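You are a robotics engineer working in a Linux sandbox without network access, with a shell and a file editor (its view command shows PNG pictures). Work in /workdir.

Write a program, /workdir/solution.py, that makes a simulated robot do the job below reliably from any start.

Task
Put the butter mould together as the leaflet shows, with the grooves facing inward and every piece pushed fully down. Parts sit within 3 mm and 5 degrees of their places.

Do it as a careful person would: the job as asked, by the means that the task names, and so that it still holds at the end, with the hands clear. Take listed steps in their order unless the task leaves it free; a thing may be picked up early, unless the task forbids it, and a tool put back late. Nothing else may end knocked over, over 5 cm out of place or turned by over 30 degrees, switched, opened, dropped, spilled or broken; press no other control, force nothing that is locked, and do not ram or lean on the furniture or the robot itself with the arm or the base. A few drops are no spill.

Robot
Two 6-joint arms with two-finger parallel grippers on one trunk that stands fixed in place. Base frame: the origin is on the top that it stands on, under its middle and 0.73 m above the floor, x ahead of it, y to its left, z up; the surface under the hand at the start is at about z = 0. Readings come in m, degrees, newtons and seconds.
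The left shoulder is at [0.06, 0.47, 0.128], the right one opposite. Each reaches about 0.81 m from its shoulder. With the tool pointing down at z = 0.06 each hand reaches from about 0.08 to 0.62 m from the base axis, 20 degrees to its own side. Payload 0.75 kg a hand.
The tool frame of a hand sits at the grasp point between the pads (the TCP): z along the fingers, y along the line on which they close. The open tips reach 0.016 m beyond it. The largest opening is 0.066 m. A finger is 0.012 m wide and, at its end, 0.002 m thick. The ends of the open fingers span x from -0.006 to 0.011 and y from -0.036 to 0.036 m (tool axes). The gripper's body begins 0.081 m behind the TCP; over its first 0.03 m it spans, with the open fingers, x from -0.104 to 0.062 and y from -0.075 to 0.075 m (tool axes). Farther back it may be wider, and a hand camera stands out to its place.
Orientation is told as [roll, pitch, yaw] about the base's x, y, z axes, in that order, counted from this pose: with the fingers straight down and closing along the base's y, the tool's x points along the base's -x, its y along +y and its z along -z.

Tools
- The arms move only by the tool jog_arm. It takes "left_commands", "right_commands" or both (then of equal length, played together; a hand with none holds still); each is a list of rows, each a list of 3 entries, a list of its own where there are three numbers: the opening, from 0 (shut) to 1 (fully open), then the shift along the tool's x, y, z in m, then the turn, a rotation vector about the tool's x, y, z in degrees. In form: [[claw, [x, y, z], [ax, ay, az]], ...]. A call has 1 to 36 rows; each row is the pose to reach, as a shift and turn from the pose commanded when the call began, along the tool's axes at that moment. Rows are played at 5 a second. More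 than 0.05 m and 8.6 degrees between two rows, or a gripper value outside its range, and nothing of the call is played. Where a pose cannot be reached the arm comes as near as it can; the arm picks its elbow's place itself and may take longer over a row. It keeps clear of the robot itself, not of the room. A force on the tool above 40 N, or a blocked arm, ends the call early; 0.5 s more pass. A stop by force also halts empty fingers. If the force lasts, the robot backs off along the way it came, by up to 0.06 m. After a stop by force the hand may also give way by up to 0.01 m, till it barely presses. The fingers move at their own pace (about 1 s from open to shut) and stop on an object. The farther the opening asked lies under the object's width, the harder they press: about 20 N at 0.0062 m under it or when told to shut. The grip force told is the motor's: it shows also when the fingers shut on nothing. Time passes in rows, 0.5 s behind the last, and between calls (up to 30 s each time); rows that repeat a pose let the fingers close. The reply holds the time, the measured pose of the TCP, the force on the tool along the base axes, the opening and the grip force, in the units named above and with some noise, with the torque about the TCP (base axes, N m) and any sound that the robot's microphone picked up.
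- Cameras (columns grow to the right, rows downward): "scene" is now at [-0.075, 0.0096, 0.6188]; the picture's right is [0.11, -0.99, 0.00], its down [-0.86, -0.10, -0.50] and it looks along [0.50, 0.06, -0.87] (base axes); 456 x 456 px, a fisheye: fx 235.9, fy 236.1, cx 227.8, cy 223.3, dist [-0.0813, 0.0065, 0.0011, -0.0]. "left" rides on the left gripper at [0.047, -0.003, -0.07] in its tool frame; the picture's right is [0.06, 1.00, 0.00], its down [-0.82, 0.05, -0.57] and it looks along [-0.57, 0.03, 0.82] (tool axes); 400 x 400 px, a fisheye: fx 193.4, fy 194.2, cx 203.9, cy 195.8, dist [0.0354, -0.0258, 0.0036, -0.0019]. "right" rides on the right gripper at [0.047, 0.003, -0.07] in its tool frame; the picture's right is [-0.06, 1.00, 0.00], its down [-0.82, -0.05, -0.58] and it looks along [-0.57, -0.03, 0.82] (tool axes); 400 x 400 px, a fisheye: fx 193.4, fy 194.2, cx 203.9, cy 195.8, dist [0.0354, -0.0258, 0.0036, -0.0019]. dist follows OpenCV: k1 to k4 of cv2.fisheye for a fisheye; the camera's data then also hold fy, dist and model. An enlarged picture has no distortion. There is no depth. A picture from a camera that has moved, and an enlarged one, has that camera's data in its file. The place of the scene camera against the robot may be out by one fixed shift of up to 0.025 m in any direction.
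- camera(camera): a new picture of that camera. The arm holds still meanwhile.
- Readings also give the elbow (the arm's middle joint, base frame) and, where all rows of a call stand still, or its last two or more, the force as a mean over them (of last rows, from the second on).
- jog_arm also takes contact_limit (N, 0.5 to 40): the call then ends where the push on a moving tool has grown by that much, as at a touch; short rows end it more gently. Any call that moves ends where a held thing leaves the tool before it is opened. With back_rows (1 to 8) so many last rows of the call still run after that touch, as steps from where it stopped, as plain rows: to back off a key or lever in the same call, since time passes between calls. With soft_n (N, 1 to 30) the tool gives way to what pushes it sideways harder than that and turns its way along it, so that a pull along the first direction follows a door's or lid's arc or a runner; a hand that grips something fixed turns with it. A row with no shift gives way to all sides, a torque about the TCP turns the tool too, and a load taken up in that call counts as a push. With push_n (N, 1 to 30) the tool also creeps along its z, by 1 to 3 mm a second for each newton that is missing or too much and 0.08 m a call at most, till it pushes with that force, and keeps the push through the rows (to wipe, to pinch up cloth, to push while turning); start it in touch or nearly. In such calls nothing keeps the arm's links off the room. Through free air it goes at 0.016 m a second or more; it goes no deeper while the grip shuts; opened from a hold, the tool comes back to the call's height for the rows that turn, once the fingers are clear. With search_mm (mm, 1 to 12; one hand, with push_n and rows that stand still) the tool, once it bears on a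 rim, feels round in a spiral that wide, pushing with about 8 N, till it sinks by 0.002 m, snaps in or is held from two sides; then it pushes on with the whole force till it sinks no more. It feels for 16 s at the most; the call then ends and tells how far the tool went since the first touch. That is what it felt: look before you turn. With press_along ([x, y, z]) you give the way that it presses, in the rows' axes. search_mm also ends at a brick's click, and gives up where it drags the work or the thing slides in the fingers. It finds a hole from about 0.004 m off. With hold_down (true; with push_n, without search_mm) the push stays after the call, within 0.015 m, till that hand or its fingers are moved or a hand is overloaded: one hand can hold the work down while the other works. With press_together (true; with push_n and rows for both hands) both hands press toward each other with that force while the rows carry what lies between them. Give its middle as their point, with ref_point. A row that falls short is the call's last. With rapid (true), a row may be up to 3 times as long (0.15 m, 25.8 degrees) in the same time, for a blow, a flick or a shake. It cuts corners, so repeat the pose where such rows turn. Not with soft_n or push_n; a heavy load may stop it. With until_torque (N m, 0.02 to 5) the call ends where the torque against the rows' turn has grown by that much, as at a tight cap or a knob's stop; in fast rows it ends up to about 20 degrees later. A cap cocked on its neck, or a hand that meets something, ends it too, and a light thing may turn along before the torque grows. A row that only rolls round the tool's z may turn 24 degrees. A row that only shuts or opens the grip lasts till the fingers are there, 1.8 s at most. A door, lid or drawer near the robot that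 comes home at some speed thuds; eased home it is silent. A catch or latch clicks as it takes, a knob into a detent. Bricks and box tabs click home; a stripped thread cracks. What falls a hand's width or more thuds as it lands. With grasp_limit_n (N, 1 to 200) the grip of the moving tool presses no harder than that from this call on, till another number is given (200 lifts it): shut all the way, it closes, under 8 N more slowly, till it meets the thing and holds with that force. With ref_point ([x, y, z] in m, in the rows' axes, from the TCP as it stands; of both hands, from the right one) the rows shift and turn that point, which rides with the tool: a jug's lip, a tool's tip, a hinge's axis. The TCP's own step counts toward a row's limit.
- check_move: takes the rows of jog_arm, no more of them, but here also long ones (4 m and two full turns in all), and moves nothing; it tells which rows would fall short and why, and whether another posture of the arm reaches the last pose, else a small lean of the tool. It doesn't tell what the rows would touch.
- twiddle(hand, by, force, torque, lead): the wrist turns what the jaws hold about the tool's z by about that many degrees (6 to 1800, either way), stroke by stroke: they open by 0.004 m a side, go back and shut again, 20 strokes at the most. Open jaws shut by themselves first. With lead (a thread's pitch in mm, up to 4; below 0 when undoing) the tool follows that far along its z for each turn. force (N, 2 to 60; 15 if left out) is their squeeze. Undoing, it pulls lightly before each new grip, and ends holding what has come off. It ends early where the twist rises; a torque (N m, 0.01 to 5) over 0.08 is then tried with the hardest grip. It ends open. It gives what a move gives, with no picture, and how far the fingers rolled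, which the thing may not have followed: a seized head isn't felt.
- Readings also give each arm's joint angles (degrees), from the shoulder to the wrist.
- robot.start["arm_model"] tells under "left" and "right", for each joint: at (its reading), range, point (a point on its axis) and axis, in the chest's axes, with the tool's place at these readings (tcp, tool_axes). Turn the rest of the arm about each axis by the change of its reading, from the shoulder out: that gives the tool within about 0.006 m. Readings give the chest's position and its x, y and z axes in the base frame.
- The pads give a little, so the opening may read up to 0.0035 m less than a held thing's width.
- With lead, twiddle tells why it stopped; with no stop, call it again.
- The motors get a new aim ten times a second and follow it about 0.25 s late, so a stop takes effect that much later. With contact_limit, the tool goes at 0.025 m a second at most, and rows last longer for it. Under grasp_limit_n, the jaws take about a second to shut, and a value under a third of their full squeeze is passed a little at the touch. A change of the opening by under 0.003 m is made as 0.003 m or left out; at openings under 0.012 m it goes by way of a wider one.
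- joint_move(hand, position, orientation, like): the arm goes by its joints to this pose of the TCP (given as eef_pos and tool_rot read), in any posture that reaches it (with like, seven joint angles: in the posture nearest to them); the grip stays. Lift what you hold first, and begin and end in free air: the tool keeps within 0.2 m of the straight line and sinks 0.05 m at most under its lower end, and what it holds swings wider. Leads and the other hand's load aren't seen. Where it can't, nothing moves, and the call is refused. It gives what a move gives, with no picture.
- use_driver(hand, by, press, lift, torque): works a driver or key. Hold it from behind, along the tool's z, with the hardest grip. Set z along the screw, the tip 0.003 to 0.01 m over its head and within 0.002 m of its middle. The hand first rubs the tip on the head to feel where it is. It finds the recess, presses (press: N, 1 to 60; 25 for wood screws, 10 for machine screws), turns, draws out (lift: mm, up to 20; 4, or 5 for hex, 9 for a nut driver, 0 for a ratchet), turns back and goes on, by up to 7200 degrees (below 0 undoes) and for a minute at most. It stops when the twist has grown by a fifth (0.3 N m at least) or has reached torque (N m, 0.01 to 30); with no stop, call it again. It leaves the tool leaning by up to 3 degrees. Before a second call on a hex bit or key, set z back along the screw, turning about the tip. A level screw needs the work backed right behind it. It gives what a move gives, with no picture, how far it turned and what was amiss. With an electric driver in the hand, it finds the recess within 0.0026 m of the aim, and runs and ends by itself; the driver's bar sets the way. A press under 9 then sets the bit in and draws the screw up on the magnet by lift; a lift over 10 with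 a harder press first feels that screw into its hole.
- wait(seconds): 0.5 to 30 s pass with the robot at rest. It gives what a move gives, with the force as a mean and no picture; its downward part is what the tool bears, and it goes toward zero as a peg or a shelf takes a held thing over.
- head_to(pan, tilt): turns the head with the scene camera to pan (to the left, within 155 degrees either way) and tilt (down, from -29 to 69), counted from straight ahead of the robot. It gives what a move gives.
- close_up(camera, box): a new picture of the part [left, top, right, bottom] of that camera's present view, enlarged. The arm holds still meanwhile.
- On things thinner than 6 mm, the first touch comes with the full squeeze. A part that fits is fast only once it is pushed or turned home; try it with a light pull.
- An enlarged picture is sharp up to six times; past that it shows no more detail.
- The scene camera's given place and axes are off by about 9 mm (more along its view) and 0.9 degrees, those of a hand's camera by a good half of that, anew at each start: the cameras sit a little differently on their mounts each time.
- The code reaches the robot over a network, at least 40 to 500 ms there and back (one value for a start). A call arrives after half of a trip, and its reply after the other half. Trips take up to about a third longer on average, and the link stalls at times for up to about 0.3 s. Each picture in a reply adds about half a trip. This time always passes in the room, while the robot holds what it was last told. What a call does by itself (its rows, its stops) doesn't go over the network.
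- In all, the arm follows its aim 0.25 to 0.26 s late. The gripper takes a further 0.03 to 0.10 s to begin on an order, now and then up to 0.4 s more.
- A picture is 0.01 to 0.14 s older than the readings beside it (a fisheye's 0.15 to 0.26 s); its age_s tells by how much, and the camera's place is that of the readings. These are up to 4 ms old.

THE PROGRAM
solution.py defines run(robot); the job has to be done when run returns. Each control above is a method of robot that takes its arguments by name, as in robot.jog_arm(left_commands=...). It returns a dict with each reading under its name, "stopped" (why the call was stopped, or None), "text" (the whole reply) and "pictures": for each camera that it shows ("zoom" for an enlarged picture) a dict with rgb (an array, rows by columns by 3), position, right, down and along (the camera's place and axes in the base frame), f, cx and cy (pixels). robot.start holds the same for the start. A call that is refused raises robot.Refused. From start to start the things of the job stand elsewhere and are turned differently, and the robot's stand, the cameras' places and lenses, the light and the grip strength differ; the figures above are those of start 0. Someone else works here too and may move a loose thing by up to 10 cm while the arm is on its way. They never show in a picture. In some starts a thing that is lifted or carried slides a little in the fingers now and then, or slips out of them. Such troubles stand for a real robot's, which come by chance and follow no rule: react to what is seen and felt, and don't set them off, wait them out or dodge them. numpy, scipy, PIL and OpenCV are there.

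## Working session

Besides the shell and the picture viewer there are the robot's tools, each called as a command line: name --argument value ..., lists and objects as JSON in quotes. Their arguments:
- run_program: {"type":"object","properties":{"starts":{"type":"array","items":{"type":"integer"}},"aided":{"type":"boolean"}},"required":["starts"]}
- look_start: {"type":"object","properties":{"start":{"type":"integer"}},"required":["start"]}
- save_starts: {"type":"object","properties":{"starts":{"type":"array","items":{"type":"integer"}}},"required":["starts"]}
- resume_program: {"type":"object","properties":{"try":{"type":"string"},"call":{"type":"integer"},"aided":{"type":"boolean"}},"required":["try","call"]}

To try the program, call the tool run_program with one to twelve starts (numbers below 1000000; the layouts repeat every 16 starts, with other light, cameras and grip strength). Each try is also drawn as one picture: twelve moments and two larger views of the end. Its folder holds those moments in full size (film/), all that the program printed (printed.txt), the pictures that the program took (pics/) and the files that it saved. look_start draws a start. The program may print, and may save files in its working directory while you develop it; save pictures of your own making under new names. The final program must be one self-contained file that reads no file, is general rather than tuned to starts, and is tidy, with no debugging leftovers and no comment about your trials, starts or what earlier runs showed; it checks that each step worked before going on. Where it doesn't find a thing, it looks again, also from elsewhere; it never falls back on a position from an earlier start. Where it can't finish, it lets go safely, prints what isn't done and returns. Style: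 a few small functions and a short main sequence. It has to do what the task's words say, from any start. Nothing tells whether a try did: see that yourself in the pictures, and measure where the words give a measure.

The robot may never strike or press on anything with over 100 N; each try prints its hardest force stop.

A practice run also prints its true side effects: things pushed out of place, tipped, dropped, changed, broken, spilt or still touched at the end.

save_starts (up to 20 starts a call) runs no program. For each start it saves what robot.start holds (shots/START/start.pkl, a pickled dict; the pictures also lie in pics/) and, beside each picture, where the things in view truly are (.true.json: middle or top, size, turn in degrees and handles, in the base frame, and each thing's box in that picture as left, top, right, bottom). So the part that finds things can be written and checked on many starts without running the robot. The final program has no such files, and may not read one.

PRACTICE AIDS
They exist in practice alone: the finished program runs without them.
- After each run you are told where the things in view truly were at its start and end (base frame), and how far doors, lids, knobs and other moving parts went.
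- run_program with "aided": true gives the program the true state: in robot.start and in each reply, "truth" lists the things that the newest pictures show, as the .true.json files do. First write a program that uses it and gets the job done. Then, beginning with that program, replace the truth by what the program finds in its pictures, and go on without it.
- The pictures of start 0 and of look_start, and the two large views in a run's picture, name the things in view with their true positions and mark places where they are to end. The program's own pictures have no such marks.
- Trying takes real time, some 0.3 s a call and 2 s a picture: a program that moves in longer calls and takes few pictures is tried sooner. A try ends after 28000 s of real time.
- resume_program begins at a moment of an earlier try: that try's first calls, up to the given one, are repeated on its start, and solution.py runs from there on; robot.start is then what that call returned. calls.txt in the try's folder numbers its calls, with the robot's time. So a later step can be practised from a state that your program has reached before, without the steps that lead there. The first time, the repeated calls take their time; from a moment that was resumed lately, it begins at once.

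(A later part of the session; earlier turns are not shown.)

```bash
cd /workdir; grep -v "arrive\|survey" runs/017_start12/debug.txt | cut -c1-200
```

```text
    look 16: left b 763/0.91 | scene b 985/0.82  moved 
    look 25: right b 749/0.94 | scene b 867/0.78  moved 
advance 29
PLAN long board left 0.12 tilt 0 [0.22 0.07 0.02]
    look 37: left r 287/0.89 l 159/0.94 l 157/0.92 e 73/0.90 e 56/0.98 | scene r 447/0.70 l 419/0.93 l 260/0.93 e 33/1.00 e 159/0.92  moved 
  pick [ 1.15  2.53 33.39 -1.21  0.16  0.35]
    look 42: scene r 418/0.67 l 300/0.92 l 226/0.92 e 159/0.91 | left r 196/0.88 l 154/0.86 l 123/0.95 e 33/0.85 e 28/0.86  moved 
  pick [-0.84  0.02 -1.27  0.13 -0.02 -0.15]
  closed 0.0132 26.8 [-1.88 -0.13 -0.9   0.29  0.14  0.14]
  lifted 0.9538461538461539 [-1.12 -2.92 -0.79  3.25  0.65  0.16]
    look 53: right b 888/0.90 l 194/0.88 | scene l 197/0.91 b 736/0.80 | left l 134/0.90 b 229/0.95  moved right hand 2.4
  hover [ 3.92 -3.78 17.99 -2.44 -0.51 -0.22] [ 3.95  4.16 19.21]
    look 63: left b 202/0.95 l 135/0.92 | right b 804/0.90 l 273/0.79 | scene l 167/0.89 b 636/0.74  moved 
  hover [-0.45  0.06 -1.   -0.2   0.26 -0.19] [0.48 0.4  1.49]
  down [-0.3  -0.72  6.5  -0.28  0.15 -0.14] [0.1, -0.2, 3.2]
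  down [-0.26 -0.21  0.2  -0.28  0.14 -0.1 ] [0.1, 0.5, 13.8]
    look 69: left b 175/0.95 l 136/0.93 | right b 725/0.90 l 189/0.83 | scene l 107/0.93 b 634/0.75  moved 
  seat [-0.71 -0.85  0.23 -0.09  0.1  -0.06] [0.72 0.96 0.41]
    look 75: left b 235/0.99 l 138/0.96 | right b 725/0.87 l 222/0.81 | scene b 653/0.74 l 166/0.93  moved 
  released [-1.   -1.02  0.33 -0.37  0.06 -0.1 ]
advance 79
PLAN long board left 0.21 tilt 0 [0.2  0.   0.02]
    look 89: scene r 642/0.71 l 429/0.93 e 54/0.94 e 161/0.96 | left r 347/0.83 l 167/0.96 e 133/0.99 e 43/0.93  moved left hand 2.2
  pick [ 1.69  0.46 36.04  1.39  0.47  0.25]
    look 94: scene r 605/0.69 l 364/0.93 e 159/0.95 | left r 258/0.79 l 157/0.94 e 104/0.89 e 4/1.00  moved 
  pick [-0.77  0.37 -0.78  0.18  0.14 -0.2 ]
  closed 0.0132 26.6 [-0.75  0.15 -0.4   0.01 -0.07 -0.22]
  lifted 0.9689922480620154 [-2.18  0.92 -0.35 -0.98 -0.19 -0.  ]
    look 105: scene b 383/0.81 l 192/0.91 l 71/0.93 | left b 95/0.85 l 104/0.93 l 139/0.94 | right b 534/0.87 l 6/0.50 l 153/0.94  moved 
  hover [-1.14  2.38 15.66 -0.12  0.72 -0.13] [ 1.16  2.62 16.95]
    look 115: scene b 322/0.75 l 162/0.93 l 75/0.93 | left b 85/0.87 l 73/0.93 l 137/0.96 | right b 395/0.68 l 183/0.80  moved right hand 3.1
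  hover [ 1.13 -0.19 -5.06 -0.05  0.09  0.21] [1.16 0.56 5.23]
  down [ 0.39 -0.27  7.74 -0.05 -0.    0.13] [1.2, -0.2, 2.4]
  down [-0.26  0.83  1.95  0.25  0.2   0.16] [1.6, -2.8, 11.9]
    look 125: right b 250/0.82 l 87/0.77 l 106/0.93 | scene l 71/0.96 b 314/0.82 l 162/0.90 | left l 139/0.95 b 88/0.95 l 50/0.86  moved right hand 2.7
  seat [-0.3   1.48  0.48  0.12  0.07 -0.04] [0.31 1.54 0.63]
    look 131: left b 119/0.93 l 93/0.91 l 147/0.96 | right b 272/0.81 l 129/0.91 l 127/0.98 | scene b 347/0.86 l 190/0.91 l 71/0.96  moved 
  released [ 0.1   1.57  0.23 -0.07 -0.17 -0.02]
advance 135
PLAN end board left 0.14 tilt 0 [0.15 0.05 0.03]
    look 145: scene r 799/0.74 e 170/0.96 e 171/0.95 | left r 354/0.83 e 80/0.91 e 26/0.69  moved 
  pick [ 1.98  2.74 36.    0.64  0.88 -0.  ]
    look 150: scene r 798/0.73 e 134/0.90 e 171/0.93 | left r 322/0.81 e 80/0.84  moved 
  pick [ 0.14 -0.54 -0.97  0.35 -0.01  0.02]
  closed 0.0088 27.7 [-0.21 -0.85 -1.21  0.35 -0.04  0.36]
  lifted 0.9367088607594937 [ 0.28 -0.61 -2.04  1.02  0.64  0.36]
    look 161: scene b 393/0.77 l 47/1.00 l 187/0.93 e 83/0.86 | left b 262/0.94 l 139/0.81 l 190/0.94 e 66/0.91 | right b 238/0.97 l 324/0.94 l 200/0.93 e 153/0.81  moved 
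  hover [ 4.6  -1.51 14.99 -0.67 -0.53  0.5 ] [ 4.65  1.78 15.33]
    look 169: left b 250/0.90 l 107/0.72 l 192/0.94 e 73/0.84 | right b 244/0.86 l 283/0.93 l 192/0.96 e 153/0.76 | scene e 82/0.72 b 390/0.75 l 38/1.00 l 191/0.92  moved 
  hover [ 0.44 -0.61 -1.71 -0.04  0.34  0.11] [0.45 0.67 1.9 ]
  down [ 0.32  0.27 44.23  0.08 -0.06  0.08] [0.1, -0.7, 2.6]
  down [-0.49 -0.04 32.3   0.09  0.05  0.14] [1.1, 0.0, 2.6]
  down [ 0.28  0.22 20.31  0.11 -0.04  0.2 ] [0.9, -1.4, 3.1]
  down [ 0.23  0.1   8.8   0.13 -0.03  0.15] [1.4, -1.7, 2.8]
  down [-0.17  0.06  0.4   0.14 -0.12  0.29] [1.3, -0.4, 12.8]
  down [ 0.42  0.49  0.34  0.44 -0.62  0.32] [-0.4, 2.8, 18.8]
    look 181: scene b 360/0.74 l 178/0.94 e 23/0.83 | left b 143/0.97 l 38/0.89 l 171/0.94 e 75/0.85 | right b 222/0.86 l 259/0.91 l 207/0.95 e 37/0.73  moved 
  seat [-0.58  0.09  1.46 -0.29  2.96  0.33] [0.65 0.27 3.11]
    look 186: scene b 384/0.79 l 29/0.48 l 189/0.95 e 79/0.59 | left b 244/0.97 l 86/0.45 l 187/0.98 e 69/0.83 | right b 247/0.95 l 269/0.28 l 209/0.95 e 134/0.82  moved long board 2.4
  hover [ -1.79  -0.41 -10.75  -0.87   2.16  -0.03] [ 1.81  0.44 12.01]
  down [ 0.68 -0.23 44.72 -0.15 -0.43  0.07] [0.7, -0.8, 2.9]
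  down [ 0.95  0.03 32.71 -0.13 -0.43  0.13] [2.1, -1.5, 2.6]
  down [ 0.95  0.2  21.29 -0.01 -0.42  0.08] [1.8, -1.8, 2.1]
  down [ 0.83  0.29  9.29 -0.1  -0.41  0.14] [1.1, -1.7, 2.9]
  down [ 0.69  0.51  1.28  0.02 -0.5   0.18] [1.0, -1.2, 12.6]
  down [ 1.31  0.79  0.93  0.22 -0.89  0.3 ] [0.2, 4.1, 19.5]
    look 198: scene b 364/0.79 l 213/0.92 e 27/0.93 | left b 148/0.95 l 38/0.84 l 173/0.94 e 73/0.88 | right b 219/0.87 l 260/0.90 l 209/0.95 e 37/0.89  moved long board 2.0
  seat [ 1.37 -0.01  0.6  -0.31  0.7   0.78] [1.44 0.44 1.01]
    look 204: left b 250/0.90 l 102/0.92 l 175/0.98 e 71/1.00 | right b 222/0.81 l 269/0.91 l 212/0.95 e 57/0.88 | scene b 369/0.79 l 171/0.91 e 34/0.94  moved 
  released [ 1.08  0.28  0.45 -0.11  0.44  0.8 ]
advance 208
PLAN end board left 0.28 tilt 0 [0.27 0.02 0.03]
    look 218: left r 554/0.76 e 79/0.92 | scene r 876/0.73 e 171/0.96  moved 
  pick [ 2.6   1.13 34.36  0.03 -0.09  0.15]
    look 223: scene r 876/0.72 e 134/0.90 | left r 545/0.78 e 80/0.85  moved 
  pick [-0.61  0.04 -1.23 -0.06  0.29 -0.11]
  closed 0.0088 26.9 [-1.72  0.09 -0.98  0.18  0.82  0.02]
  lifted 0.9620253164556962 [ 0.76 -3.09 -1.16  3.77  0.21  0.06]
    look 234: right b 479/0.92 l 205/0.91 l 244/0.96 e 49/0.98 e 149/0.92 | scene e 119/0.84 b 543/0.88 l 272/0.90 l 293/0.96 e 101/0.92 | left e 63/0.81 b 291/0.93 l 126/0.90 l 264/0.94 e 77/0.79  mo
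  hover [ 4.12 -1.14 20.08 -1.89 -0.54 -0.23] [ 4.14  1.26 20.55]
    look 246: left b 273/0.88 l 103/0.93 l 217/0.89 e 69/0.74 e 67/0.88 | right b 478/0.94 l 160/0.87 l 245/0.92 e 51/0.96 e 141/0.93 | scene e 84/0.87 b 532/0.87 l 241/0.89 l 253/0.93 e 103/0.95  mov
  hover [-3.79 -1.35 -5.98 -0.3   5.5  -0.43] [3.97 1.6  9.03]
  down [ 0.2   0.05 45.75  0.2  -0.3   0.25] [1.7, -2.4, 3.3]
  down [ 0.05 -0.09 33.43  0.11 -0.2   0.2 ] [1.2, -1.4, 2.8]
  down [ 0.14 -0.06 20.93  0.02 -0.19  0.26] [1.0, -0.8, 2.8]
  down [-0.04 -0.04 10.01  0.13 -0.18  0.22] [1.4, -0.8, 3.0]
  down [ 0.28  0.4   1.11  0.24 -0.27  0.28] [3.1, -2.5, 11.2]
  down [ 0.89  1.3   0.45  0.54 -0.57  0.32] [0.9, 0.4, 15.6]
    look 262: left b 97/1.00 l 31/0.90 l 109/0.98 e 69/0.90 | right b 432/0.93 l 139/0.93 l 242/0.97 e 56/1.00 e 49/0.92 | scene e 24/0.92 b 492/0.87 l 175/0.93 l 229/0.96 e 104/0.92  moved 
  seat [1.41 1.49 0.67 0.74 0.57 0.09] [1.41 1.54 1.04]
    look 268: right b 433/0.92 l 177/0.90 l 242/0.97 e 66/0.89 e 72/0.96 | scene b 520/0.86 l 184/0.95 l 248/0.97 e 103/0.95 e 30/0.77 | left b 173/0.86 l 83/0.88 l 127/0.95 e 24/0.38 e 75/0.96  moved
  released [ 1.63  1.14  0.5   0.77  0.27 -0.15]
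advance 272
PLAN yoke right 0.43 tilt 10 [0.13 0.05 0.05]
    look 282: scene y 190/0.87 | right y 218/0.99  moved 
  pick [-0.3   3.06 39.8   0.4   0.46 -0.12]
    look 287: right y 137/0.94 | scene y 147/0.83  moved 
  pick [-1.93  0.28 -0.7   0.03 -0.69  0.35]
  closed 0.0168 27.3 [-1.01 -0.98  0.78  0.06 -1.01  0.05]
  lifted 0.9691358024691358 [ 0.09  1.12  0.32 -1.52  2.16  0.48]
    look 300: right b 213/0.94 l 192/0.93 l 105/0.97 e 71/0.99 y 163/0.90 | left b 323/0.80 l 148/0.89 l 249/0.86 e 101/0.83 e 70/0.91 y 144/0.78 | scene y 138/0.90 b 227/0.85 l 29/0.93  moved 
  hover [-2.28  1.44 20.72 -0.09  1.52  0.58] [ 2.39  2.   22.19]
    look 308: right b 208/0.91 l 96/0.95 l 98/0.97 e 27/1.00 e 54/1.00 y 111/0.96 | left b 295/0.84 l 107/0.91 l 163/0.93 e 101/0.92 y 203/0.83 | scene y 139/0.80 b 225/0.79 l 23/0.91  moved 
  hover [-0.04  1.35 -0.68  0.19  0.2   0.04] [0.04 1.39 0.9 ]
  down [-0.71  0.53 25.68  0.02 -0.2   0.01] [-0.4, -0.3, 3.3]
  down [-0.2   1.14 13.26  0.04 -0.32 -0.32] [0.0, 0.1, 2.6]
  down [-0.07  1.61  1.25  0.07 -0.31 -0.36] [-0.3, 1.6, 2.8]
  down [-1.82  1.78  0.05  0.06  0.19 -0.42] [0.3, 1.7, 11.3]
    look 320: scene b 214/0.83 l 26/0.35 y 117/0.74 | right b 156/0.85 l 11/1.00 l 104/0.91 e 26/0.73 y 118/0.97 | left b 261/0.83 l 119/0.92 l 67/0.93 e 25/1.00 e 46/1.00 y 225/0.82  moved 
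  seat [-1.93  0.94 -0.63  0.13  0.02 -0.5 ] [2.01 1.42 0.66]
    look 326: left b 264/0.81 l 127/0.94 l 80/0.88 y 243/0.77 e 26/1.00 e 56/0.93 | scene b 203/0.84 l 28/0.82 y 122/0.89 | right b 197/0.92 l 52/0.94 l 98/0.98 y 187/1.00 e 58/0.62 e 15/1.00  moved 
  released [-1.38  2.16 -1.46  0.48  0.22 -0.44]
advance 330
PLAN yoke right 0.45 tilt 10 [0.29 0.01 0.05]
    look 342: right y 136/0.96 | scene y 279/0.68  moved 
  pick [-0.62 -3.62 37.4  -0.07 -0.09  0.68]
    look 347: scene y 222/0.72 | right y 139/0.99  moved 
  pick [-0.36  0.71 -2.6  -0.86  0.14  0.33]
    look 352: right y 136/0.93 | scene y 222/0.69  moved 
  pick [-0.76 -1.99  0.52  0.25  0.02  0.13]
  closed 0.0168 26.3 [-0.45 -2.24 -0.3   0.25  0.03 -0.15]
  lifted 0.9545454545454546 [-0.69  1.44 -0.85 -1.55 -0.26  0.01]
    look 363: left b 143/0.99 l 158/0.82 l 156/0.90 y 46/0.98 e 40/0.95 e 77/0.79 y 157/0.71 | scene y 181/0.67 b 461/0.88 l 140/0.91 l 208/0.93 y 131/0.63 e 33/1.00 e 76/0.91 | right y 118/0.85 b 172
  hover [-3.2   5.72 12.48  3.   -0.57 -1.61] [ 3.47  7.3  13.46]
    look 375: right b 205/0.93 l 72/0.96 l 129/0.98 y 21/0.67 e 56/0.93 e 95/0.92 y 119/0.96 | left b 143/0.99 l 150/0.81 l 158/0.85 y 51/0.96 e 40/0.95 e 74/0.85 y 199/0.73 | scene y 202/0.76 b 443/0
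  hover [-0.24  0.96  0.03  0.14 -0.36 -0.17] [0.27 1.12 0.39]
  down [-0.15  1.27 27.89 -0.06  0.13 -0.41] [0.8, 1.3, 2.5]
  down [ 0.37  1.53 16.07 -0.05  0.12 -0.66] [-1.0, 1.9, 2.3]
  down [ 0.59  1.83  4.75 -0.03  0.11 -0.79] [-0.8, 0.6, 1.4]
  down [-1.24  2.21 -1.32 -0.02  0.61 -0.9 ] [-0.1, 3.4, 10.3]
    look 385: left b 141/0.99 l 104/0.89 l 116/0.91 y 56/0.93 e 42/0.93 e 75/0.69 y 143/0.83 | scene y 146/0.84 b 433/0.79 l 74/0.92 l 201/0.69 y 129/0.63 e 34/0.94 e 49/0.86 | right y 159/0.92 b 173/
  seat [-1.74  0.61 -1.49 -0.92  0.   -1.01] [1.91 1.58 1.64]
    look 391: scene b 437/0.79 l 87/0.87 l 217/0.95 y 141/0.75 y 181/0.81 e 32/0.66 e 76/0.89 | right b 198/0.94 l 83/0.86 l 101/0.95 y 135/0.89 e 18/0.17 e 92/0.96 | left b 98/1.00 l 103/0.87 l 116/0
  released [-1.06  1.58 -1.97  1.82  0.22 -0.79]
TROUBLE the yoke is not fully down
advance 397
TROUBLE no way to bring the yoke to its place
advance 408
TROUBLE no way to bring the yoke to its place
advance 415
TROUBLE no way to bring the yoke to its place
UNDONE ['yoke', 'presser']
real 715 s, cpu 128 s, calls 423
```

```bash
cd /workdir; ls; ls src dev runs; wc -l src/*; cat src/a_geometry.py src/b_vision.py
```

```text
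__pycache__
dev
pics
runs
shots
solution.py
src
src_v1
start0
dev:
a3.pkl
a3.py
a3b.py
a4.py
a5.py
build.sh
exp.sh
exp1.py
exp10.py
exp11.py
exp2.py
exp3.py
exp4.py
exp5.py
exp6.py
exp7.py
exp8.py
exp9.py
exp_common.py
geo.py
k1.py
k1_1.pkl
k1_11.pkl
k2.py
k3.py
lib.py
m1.pkl
m1.py
m2.pkl
m2.py
m3.pkl
m3.py
m4.py
s1.py
s2.py
s3.py
s4.py
t1.py
t10.py
t11.py
t12.py
t2.py
t3.py
t4.py
t5.py
t6.py
t6b.py
t7.py
t8.py
t9.py
tl.py

runs:
002_start3
003_start3
004_start3
005_start3
006_start3
007_start3
008_start3
009_start3
010_start3
011_start0
011_start1
011_start2
011_start3
011_start4
011_start5
011_start6
011_start7
012_start10
012_start11
012_start12
012_start13
012_start14
012_start15
012_start8
012_start9
013_start1
013_start10
013_start11
013_start12
014_start1
014_start10
015_start1
015_start10
015_start11
015_start12
016_start1
016_start10
017_start1
017_start10
017_start11
017_start12

src:
a_geometry.py
b_vision.py
c_arm.py
d_bench.py
e_plan.py
f_task.py
z_debug.py
  172 src/a_geometry.py
  259 src/b_vision.py
  186 src/c_arm.py
  182 src/d_bench.py
  151 src/e_plan.py
  227 src/f_task.py
   87 src/z_debug.py
 1264 total
"""Puts the butter mould together: long boards, end boards, yokes, presser.

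Every part is a model of blocks whose edges are fitted to the pictures. One hand
carries a part while the other watches it from the side.
"""
import itertools

import cv2
import numpy as np
from scipy.spatial.transform import Rotation

MM, DEG = 1e-3, np.pi / 180
inv, norm = np.linalg.inv, np.linalg.norm
RANDOM = np.random.default_rng(0)


class Trouble(Exception):
    """A step did not go as planned."""


# ---------------------------------------------------------------- geometry

def shift(x=0.0, y=0.0, z=0.0):
    pose = np.eye(4)
    pose[:3, 3] = x, y, z
    return pose


def turn(axis, angle):
    i, j = {'x': (1, 2), 'y': (2, 0), 'z': (0, 1)}[axis]
    pose = np.eye(4)
    pose[i, i] = pose[j, j] = np.cos(angle)
    pose[j, i], pose[i, j] = np.sin(angle), -np.sin(angle)
    return pose


def apply(pose, points):
    return points @ pose[:3, :3].T + pose[:3, 3]


def nudged(pose, step):
    """The pose shifted by step[:3] and turned about its own origin by step[3:]."""
    result = shift(*(pose[:3, 3] + step[:3]))
    result[:3, :3] = cv2.Rodrigues(np.array(step[3:], float))[0] @ pose[:3, :3]
    return result


def step_between(a, b):
    return np.r_[b[:3, 3] - a[:3, 3], Rotation.from_matrix(b[:3, :3] @ a[:3, :3].T).as_rotvec()]


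def spread(mm, degrees, flat=False):
    """Uncertainty of a pose; a flat one keeps its height and stays level."""
    return np.repeat([mm * MM, degrees * DEG], 3) * ([1, 1, 1e-4, 1e-4, 1e-4, 1] if flat else 1)


def block(x, y, z, x_end=None, y_end=None):
    """Corners of a block from its ranges in mm; it may taper to other ranges at the second z."""
    faces = sorted([(z[0], x, y), (z[1], x_end or x, y_end or y)])
    return MM * np.array([[[(sorted(xs)[i], sorted(ys)[j], h) for h, xs, ys in faces]
                           for j in (0, 1)] for i in (0, 1)])


class Shape:
    """A union of blocks, with points along its edges. Rough blocks only hide and collide."""

    def __init__(self, blocks, rough=(), spacing=3 * MM):
        corners = np.array([*blocks, *rough])
        faces = np.stack([corners.take(side, axis) for axis in (1, 2, 3) for side in (0, 1)], 1)
        normals = np.cross(faces[:, :, 1, 1] - faces[:, :, 0, 0], faces[:, :, 1, 0] - faces[:, :, 0, 1])
        middles = faces.mean((2, 3))
        outward = np.sign(((middles - middles.mean(1, keepdims=True)) * normals).sum(2, keepdims=True))
        normals *= outward / norm(normals, axis=2, keepdims=True)
        self.normals = normals.transpose(1, 0, 2).reshape(-1, 3)
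        self.offsets = (normals * middles).sum(2).T.reshape(-1, 1)
        self.corners = corners.reshape(-1, 8, 3)
        self.low, self.high = corners.min((0, 1, 2, 3)), corners.max((0, 1, 2, 3))
        self.middle, self.radius = (self.low + self.high) / 2, norm(self.high - self.low) / 2
        self.points, self.tangents = self._edges(corners[:len(blocks)], normals, spacing)
        self.outline = self._edges(corners, normals, max(3 * spacing, self.radius / 12))[0]

    def _edges(self, corners, normals, spacing):
        found = [np.empty((0, 6))]
        for b, axis, i, j in itertools.product(range(len(corners)), range(3), (0, 1), (0, 1)):
            start, end = np.moveaxis(corners[b], axis, 0)[:, i, j]
            count = max(2, round(norm(end - start) / spacing))
            points = start + np.outer((np.arange(count) + 0.5) / count, end - start)
            m, n = (normals[b, 2 * other + side] for other, side in zip(np.delete(range(3), axis), (i, j)))
            filled = sum(self.distance(points + 5e-5 * (s * m + t * n)) < 0 for s in (-1, 1) for t in (-1, 1))
            found.append(np.c_[points, np.tile((end - start) / norm(end - start), (count, 1))][filled % 2 == 1])
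        return np.hsplit(np.vstack(found), 2)

    def distance(self, points):
        return (self.normals @ points.T - self.offsets).reshape(6, -1, len(points)).max(0).min(0)

    def hides(self, eye, points, margin):
        """Which points lie behind the shape, grown by the margin, as seen from the eye."""
        rate = self.normals @ (points - eye).T
        reach = (self.offsets + margin - (self.normals @ eye)[:, None]) / (rate + 1e-12)
        enter = np.where(rate + 1e-12 < 0, reach, -9).reshape(6, -1, len(points)).max(0)
        leave = np.where(rate + 1e-12 > 0, reach, 9).reshape(6, -1, len(points)).min(0)
        return ((enter < leave) & (enter > 0) & (enter < 0.998)).any(0)


class Frame:
    """A pose that hangs on a parent frame (None: the robot's base) and may carry a shape."""

    def __init__(self, name, local=None, parent=None, shape=None, margin=-0.03 * MM):
        self.name, self.parent, self.shape, self.margin = name, parent, shape, margin
        self.local = np.eye(4) if local is None else local

    @property
    def parent_pose(self):
        return self.parent.pose if self.parent else np.eye(4)

    @property
    def pose(self):
        return self.parent_pose @ self.local

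    @property
    def chain(self):
        return [self] + (self.parent.chain if self.parent else [])

    def put(self, pose, parent=None):
        self.parent = parent
        self.local = inv(self.parent_pose) @ pose


def clearance(movers, obstacles):
    """The least gap between two lists of frames with shapes, up to 5 cm."""
    least = 0.05
    fixed = [(b.shape, inv(b.pose)) for b in obstacles]
    for a in movers:
        pose = a.pose
        for shape, back in fixed:
            relative = back @ pose
            middle = apply(relative, a.shape.middle)
            if norm(middle - middle.clip(shape.low, shape.high)) < a.shape.radius + least:
                least = min(least, shape.distance(apply(relative, a.shape.outline)).min(),
                            a.shape.distance(apply(inv(relative), shape.outline)).min())
    return least


# ---------------------------------------------------------------- the things, in mm from their feet

SIDES = (-1, 1)
BASE = Shape(
    [block((-130, 130), (-75, 75), (0, 20)), block((-103, 103), (-26.75, 26.75), (20, 28)),
     block((-54, 54), (-26.5, 26.5), (28, 34))]
    + [block((-130, 130), (42.25 * s, 75 * s), (20, 28)) for s in SIDES]
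    + [block((103 * s, 130 * s), (-42.25, 42.25), (20, 28)) for s in SIDES])
LONG_BOARD = Shape(
    [block((-54.25, 54.25), (-7, 7), (0, 60))]
    + [block((a * s, b * s), (face, 7), (0, top)) for s in SIDES for a, b, face, top in
       ((54.25, 65.75, -2, 60), (65.75, 71, -7, 60), (71, 91, -7, 52), (91, 102, -7, 60))])
END_BOARD = Shape([block((-31.5, 31.5), (-4.9, 4.9), (0.3, 51.7))], spacing=2 * MM)
YOKE = Shape([block((-42.3, 42.3), (-9, 9), (26, 51))]
             + [block((42.3 * s, 55 * s), (-9, 9), (0, 51)) for s in SIDES], spacing=2 * MM)
PRESSER = Shape(
    [block((-53.5, 53.5), (-26.3, 26.3), (0, 12)), block((-53.5, 53.5), (-41.5, 41.5), (12, 18))],
    rough=[block((-13, 13), (-13, 13), (18, 50))], spacing=2 * MM)
RACK = Shape(
    [block((-115, 115), (-85, 85), (0, 6))]
    + [block((42 * s, 78 * s), y, (6, 16)) for s in SIDES
       for y in ((-85, -67.5), (-52, -8.5), (8.5, 53.5), (65.5, 85))])
LEAFLET = Shape([block((-210, 210), (-96, -93), (0, 120), y_end=(-27, -24))],
                rough=[block((-210, 210), (-27, -24), (120, 265), y_end=(56.4, 59.4))], spacing=5 * MM)
POLE = Shape([], rough=[block((-50, 50), (-50, 50), (0, 45)), block((-35, 32), (-30, 30), (45, 500), (-140, -80))])
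ARM_FOOT = Shape([], rough=[block((-a, a), (-b, b), (0, top)) for a, b, top in (
    (102, 42, 10), (42, 102, 10), (76, 76, 10), (71, 30, 80), (30, 71, 80), (54, 54, 80), (40, 40, 150))]
    + [block((-200, -60), (-55, 55), (0, 70))])
TABLE = Shape([], rough=[block((-100, 800), (-700, 700), (-60, 0))])


# ---------------------------------------------------------------- fitting shapes to pictures

class View:
    """An undistorted picture together with the frame of its camera."""

    def __init__(self, camera, image, focal, centre):
        self.camera, self.focal, self.centre = camera, focal, np.array(centre)
        self.image = cv2.GaussianBlur(np.float32(image), (0, 0), 0.7)
        self.size = np.array(image.shape[1::-1])
        changes = norm(np.diff(self.image[::4], axis=1), axis=2)
        self.grain = np.percentile(changes[changes > 0], 40)
        self.chamfer = None

    def project(self, points):
        local = apply(inv(self.camera.pose), points)
        depth = np.maximum(local[..., 2], 5 * MM)
        return self.centre + self.focal * local[..., :2] / depth[..., None], depth

    def slopes(self, points):
        """How the pixels of these points move as the points move."""
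        pixels, depth = self.project(points)
        axes = self.camera.pose[:3, :3].T
        return (self.focal * axes[:2] - (pixels - self.centre)[:, :, None] * axes[2]) / depth[:, None, None]

    def contrast(self, brightness):
        """The least change per pixel that counts as an edge."""
        return np.maximum(0.025 * (brightness + 40), 2.6 * self.grain)

    def lookup(self, table, pixels, *layer):
        index = np.clip(pixels + 0.5, 0, self.size - 1).astype(int)
        return table[(*layer, index[..., 1], index[..., 0])]

    def edge_distance(self, pixels, directions):
        """Pixels to the nearest edge that runs about the same way."""
        if self.chamfer is None:
            dx, dy = (cv2.Sobel(self.image, -1, *order) / self.contrast(self.image) for order in ((1, 0), (0, 1)))
            edges = cv2.Canny(np.int16(dx * 10), np.int16(dy * 10), 60, 120, L2gradient=True) > 0
            doubled = np.arctan2(2 * (dx * dy).sum(2), (dx * dx - dy * dy).sum(2))
            self.chamfer = np.array([
                cv2.distanceTransform(np.uint8(~edges | (np.cos(doubled - k * np.pi / 6) < 0.85)), cv2.DIST_L2, 3)
                for k in range(12)])
        layer = np.round(np.arctan2(directions[..., 0], -directions[..., 1]) * 12 / np.pi).astype(int) % 12
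        return self.lookup(self.chamfer, pixels, layer)

    def edge_offset(self, pixels, normals, reach):
        """Offset along each normal to the likeliest edge within reach, or NaN."""
        steps = np.arange(-reach - 1, reach + 1.1, 0.5)
        line = pixels[:, None] + normals[:, None] * steps[:, None]
        beside = normals[:, None, ::-1] * [1.5, -1.5]
        profile = sum(cv2.remap(self.image, np.float32(line + k * beside), None, cv2.INTER_CUBIC,
                                borderMode=cv2.BORDER_REPLICATE) for k in (-1, 0, 1)) / 3
        slope = norm(profile[:, 2:] - profile[:, :-2], axis=2) / self.contrast(profile.mean((1, 2)))[:, None]
        before, here, after = slope[:, :-2], slope[:, 1:-1], slope[:, 2:]
        merit = np.minimum(here, 4) * np.exp(-1.4 * (steps[2:-2] / reach) ** 2)
        merit *= (here > before) & (here >= after) & (here > 1)
        best = np.arange(len(pixels)), merit.argmax(1)
        fine = (before - after)[best] / np.minimum((before - 2 * here + after)[best], -1e-6) / 4
        return np.where(merit[best] > 0, steps[2:-2][best[1]] + fine, np.nan)


def normals_of(directions):
    return directions[:, ::-1] * [1, -1] / norm(directions, axis=1, keepdims=True)


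class Sighting:
    """The edge points of one thing that nothing hides in one view."""

    def __init__(self, view, thing, solids):
        self.view, self.thing = view, thing
        self.local, self.tangents = thing.shape.points, thing.shape.tangents
        points, pixels, directions = self.now()
        shown = np.flatnonzero((pixels > 4).all(1) & (pixels < view.size - 5).all(1)
                               & (norm(directions, axis=1) > 0.3 * view.focal / view.project(points)[1]))
        for solid in solids:
            if len(shown):
                back, margin = inv(solid.pose), -0.03 * MM if solid is thing else solid.margin
                eye = apply(back, view.camera.pose[:3, 3])
                shown = shown[~solid.shape.hides(eye, apply(back, points[shown]), margin)]
        self.local, self.tangents = self.local[shown], self.tangents[shown]

    def now(self):
        """The points in the room, their pixels and their edges' directions in the picture."""
        pose = self.thing.pose
        points = apply(pose, self.local)
        directions = np.einsum('nij,nj->ni', self.view.slopes(points), self.tangents @ pose[:3, :3].T)
        return points, self.view.project(points)[0], directions

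    def motion(self, frame, points):
        """How the pixels move as the frame is nudged."""
        sign = (frame in self.thing.chain) - (frame in self.view.camera.chain)
        if not sign:
            return np.zeros((len(points), 2, 6))
        axes = frame.parent_pose[:3, :3]
        slopes = sign * self.view.slopes(points) @ axes
        return np.concatenate([slopes, np.cross(((points - frame.pose[:3, 3]) @ axes)[:, None], slopes)], 2)

    def errors(self, reach):
        """Points, normals, pixel offsets to the picture's edges, and the offsets' expected size."""
        points, pixels, directions = self.now()
        normals = normals_of(directions)
        noise = np.hypot(0.4, 0.2 * MM * self.view.focal / self.view.project(points)[1])
        return points, normals, self.view.edge_offset(pixels, normals, reach), noise


def sightings(view, things, solids):
    every = (Sighting(view, thing, solids) for thing in things)
    return [seen for seen in every if len(seen.local) > 3]


def hits(seen):
    """Which of the visible edge points lie on edges in the pictures."""
    return np.concatenate([[]] + [abs(offset) < 2 * noise for _, _, offset, noise in (s.errors(3) for s in seen)])


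def support(seen):
    return hits(seen).mean() if seen else 0.0


class Fit:
    """Frames {frame: sigma} that are moved about their present poses till edges match the pictures."""

    def __init__(self, free):
        self.frames, self.sigma = list(free), np.concatenate(list(free.values()))
        self.expected = self.poses()
        self.doubt = np.eye(len(self.sigma))

    def poses(self):
        return [frame.local for frame in self.frames]

    def restart(self, poses):
        self.doubt = np.eye(len(self.sigma))
        for frame, pose in zip(self.frames, poses):
            frame.local = pose

    def moved(self):
        return np.concatenate([step_between(*pair) for pair in zip(self.expected, self.poses())]) / self.sigma

    def move(self, change):
        for frame, step in zip(self.frames, (change * self.sigma).reshape(-1, 6)):
            frame.local = nudged(frame.local, step)

    def motion(self, seen, points):
        return np.concatenate([seen.motion(frame, points) for frame in self.frames], 2) * self.sigma

    def search(self, seen, width):
        """Tries many poses within the doubt that is left, and takes the one whose edges match best."""
        share = -(-sum(len(s.local) for s in seen) // 300)
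        points, pixels, directions = zip(*([a[::share] for a in s.now()] for s in seen))
        motion = np.concatenate([self.motion(*pair) for pair in zip(seen, points)])
        pixels, directions = np.vstack(pixels), np.vstack(directions)
        basis = width * np.linalg.cholesky(self.doubt)
        across = np.einsum('ni,nij->nj', normals_of(directions), motion) @ basis / len(motion) ** 0.5
        power, axes = (a[..., :-8:-1] for a in np.linalg.eigh(across.T @ across))
        motion, power = np.float32(motion @ basis @ axes), abs(power)
        count = int(np.clip(150 * np.prod(np.sqrt(1 + power / 16)), 300, 6000))
        guesses = np.r_[np.zeros((1, len(power))), RANDOM.normal(size=(count, len(power)))]
        for blur in (8, 5, 3, 2):
            misses = seen[0].view.edge_distance(pixels + np.tensordot(np.float32(guesses), motion, (1, 2)), directions)
            cost = np.minimum(misses, blur).mean(1) / blur + 0.003 * (guesses ** 2).sum(1)
            best = guesses[np.argsort(cost)[:max(4, count * blur // 800)]]
            scatter = RANDOM.normal(size=(30 * len(best), len(power))) / np.sqrt(3 + power / (0.3 * blur) ** 2)
            guesses = np.r_[best, np.repeat(best, 30, 0) + scatter]
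        self.move(basis @ axes @ best[0])

    def refine(self, seen, reaches=(4, 3, 2, 2)):
        """Robust least squares on the offsets to the nearest edges."""
        for reach in reaches:
            rows, wanted = [np.empty((0, len(self.sigma)))], [[]]
            for s in seen:
                points, normals, offset, noise = s.errors(reach)
                good = np.isfinite(offset)
                rows.append((np.einsum('ni,nij->nj', normals, self.motion(s, points)) / noise[:, None])[good])
                wanted.append((offset / noise)[good])
            rows, wanted, moved = np.vstack(rows), np.concatenate(wanted), self.moved()
            change = np.zeros(len(self.sigma))
            for _ in range(5):
                weighted = rows.T * 0.2 / (1 + ((wanted - rows @ change) / (0.5 * reach)) ** 2)
                self.doubt = inv(weighted @ rows + np.eye(len(self.sigma)))
                change = self.doubt @ (weighted @ wanted - moved)
            self.move(change)

    def solve(self, groups, solids, widths=(1,)):
        """Takes in (view, things) groups one by one, once for each width of search; keeps the best outcome."""
        outcomes = []
        for width in widths:
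            self.restart(self.expected)
            seen = []
            for view, things in groups:
                shown = sightings(view, things, solids)
                for scale in (1.3 * width, 0.6):
                    if shown:
                        self.search(shown, scale)
                        shown = sightings(view, things, solids)
                seen += shown
                self.refine(seen)
            outcomes.append(((hits(seen) - 0.5).sum() - (self.moved() ** 2).sum() / 2, self.poses(), seen))
            groups = groups[1:] + groups[:1]
        _, poses, seen = max(outcomes, key=lambda outcome: outcome[0])
        self.restart(poses)
        return seen


# ---------------------------------------------------------------- finding things on the table

def mosaic(camera, pictures, focal=620.0):
    """Joins enlarged pictures of one camera into one view, evening out their exposure."""
    scales = [focal / p['f'] for p in pictures]
    starts = np.array([[-p['cx'] * k, -p['cy'] * k] for p, k in zip(pictures, scales)])
    ends = starts + [[(len(p['rgb']) - 1) * k] for p, k in zip(pictures, scales)]
    origin = starts.min(0)
    size = tuple(int(n) for n in ends.max(0) - origin)
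    canvas = np.full((size[1], size[0], 3), np.nan, np.float32)
    for picture, k, start in zip(pictures, scales, starts - origin):
        tile = cv2.warpAffine(np.float32(picture['rgb']), np.c_[k * np.eye(2), start], size,
                              borderValue=[np.nan] * 3)
        gains = (canvas / (tile + 1e-3))[np.isfinite(canvas + tile).all(2)]
        canvas = np.where(np.isnan(canvas), tile * (np.median(gains, 0) if len(gains) else 1), canvas)
    return View(camera, np.where(np.isnan(canvas), np.nanmedian(canvas, (0, 1)), canvas), focal, -origin)


def colour_masks(view):
    """Where the view shows wood and where paper, judged against the grey of the table."""
    tone = np.log(cv2.GaussianBlur(view.image, (0, 0), 1) + 8)
    tone -= np.median(view.lookup(tone, view.project(table_grid(20 * MM))[0]), 0)
    warmth = tone[..., 0] - tone[..., 2]
    labels = cv2.connectedComponents(cv2.dilate(np.uint8(warmth > 0.2), np.ones((7, 7))))[1]
    on_table = np.bincount(labels.ravel(), silhouette(view, table_grid(20 * MM)).ravel()) / np.bincount(labels.ravel())
    return (warmth > 0.2) & (on_table[labels] > 0.6), (tone[..., 2] > 0.45) & (warmth < 0.3)


def silhouette(view, points, canvas=None):
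    canvas = np.zeros(view.size[::-1], np.uint8) if canvas is None else canvas
    return cv2.fillConvexPoly(canvas, cv2.convexHull(np.int32(view.project(points)[0].clip(-9999, 9999))), 1)


def table_grid(step):
    return np.array([(x, y, 0) for x in np.arange(-0.04, 0.7, step) for y in np.arange(-0.56, 0.561, step)])


def candidates(view, points, tangents, mask, spots, count=6):
    """Turns and places of a set of edge points that lie within the mask and on edges, best first."""
    mask = cv2.dilate(np.uint8(mask), np.ones((7, 7)))
    spots = spots[view.lookup(mask, view.project(spots + points.mean(0) * [0, 0, 1])[0]) > 0]
    few, some = (np.linspace(0, len(points) - 1, n).astype(int) for n in (16, 120))
    found = []
    for yaw in np.arange(0, 360, 5) * DEG:
        turned, along = (apply(turn('z', yaw), a) for a in (points, tangents))
        near = spots[view.lookup(mask, view.project(spots[:, None] + turned[few])[0]).mean(1) > 0.8]
        pixels = view.project(near[:, None] + turned[some])[0]
        directions = view.project(near[:, None] + turned[some] + along[some] * MM)[0] - pixels
        cost = np.minimum(view.edge_distance(pixels, directions), 6).mean(1) - 6 * view.lookup(mask, pixels).mean(1)
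        found += [(cost[i], yaw, near[i]) for i in np.argsort(cost)[:count]]
    kept = []
    for _, yaw, spot in sorted(found, key=lambda f: f[0]):
        if len(kept) < count and all(norm(spot - s) > 12 * MM or np.cos(yaw - y) < 0.97 for y, s in kept):
            kept.append((yaw, spot))
    return [shift(*spot) @ turn('z', yaw) for yaw, spot in kept]
```

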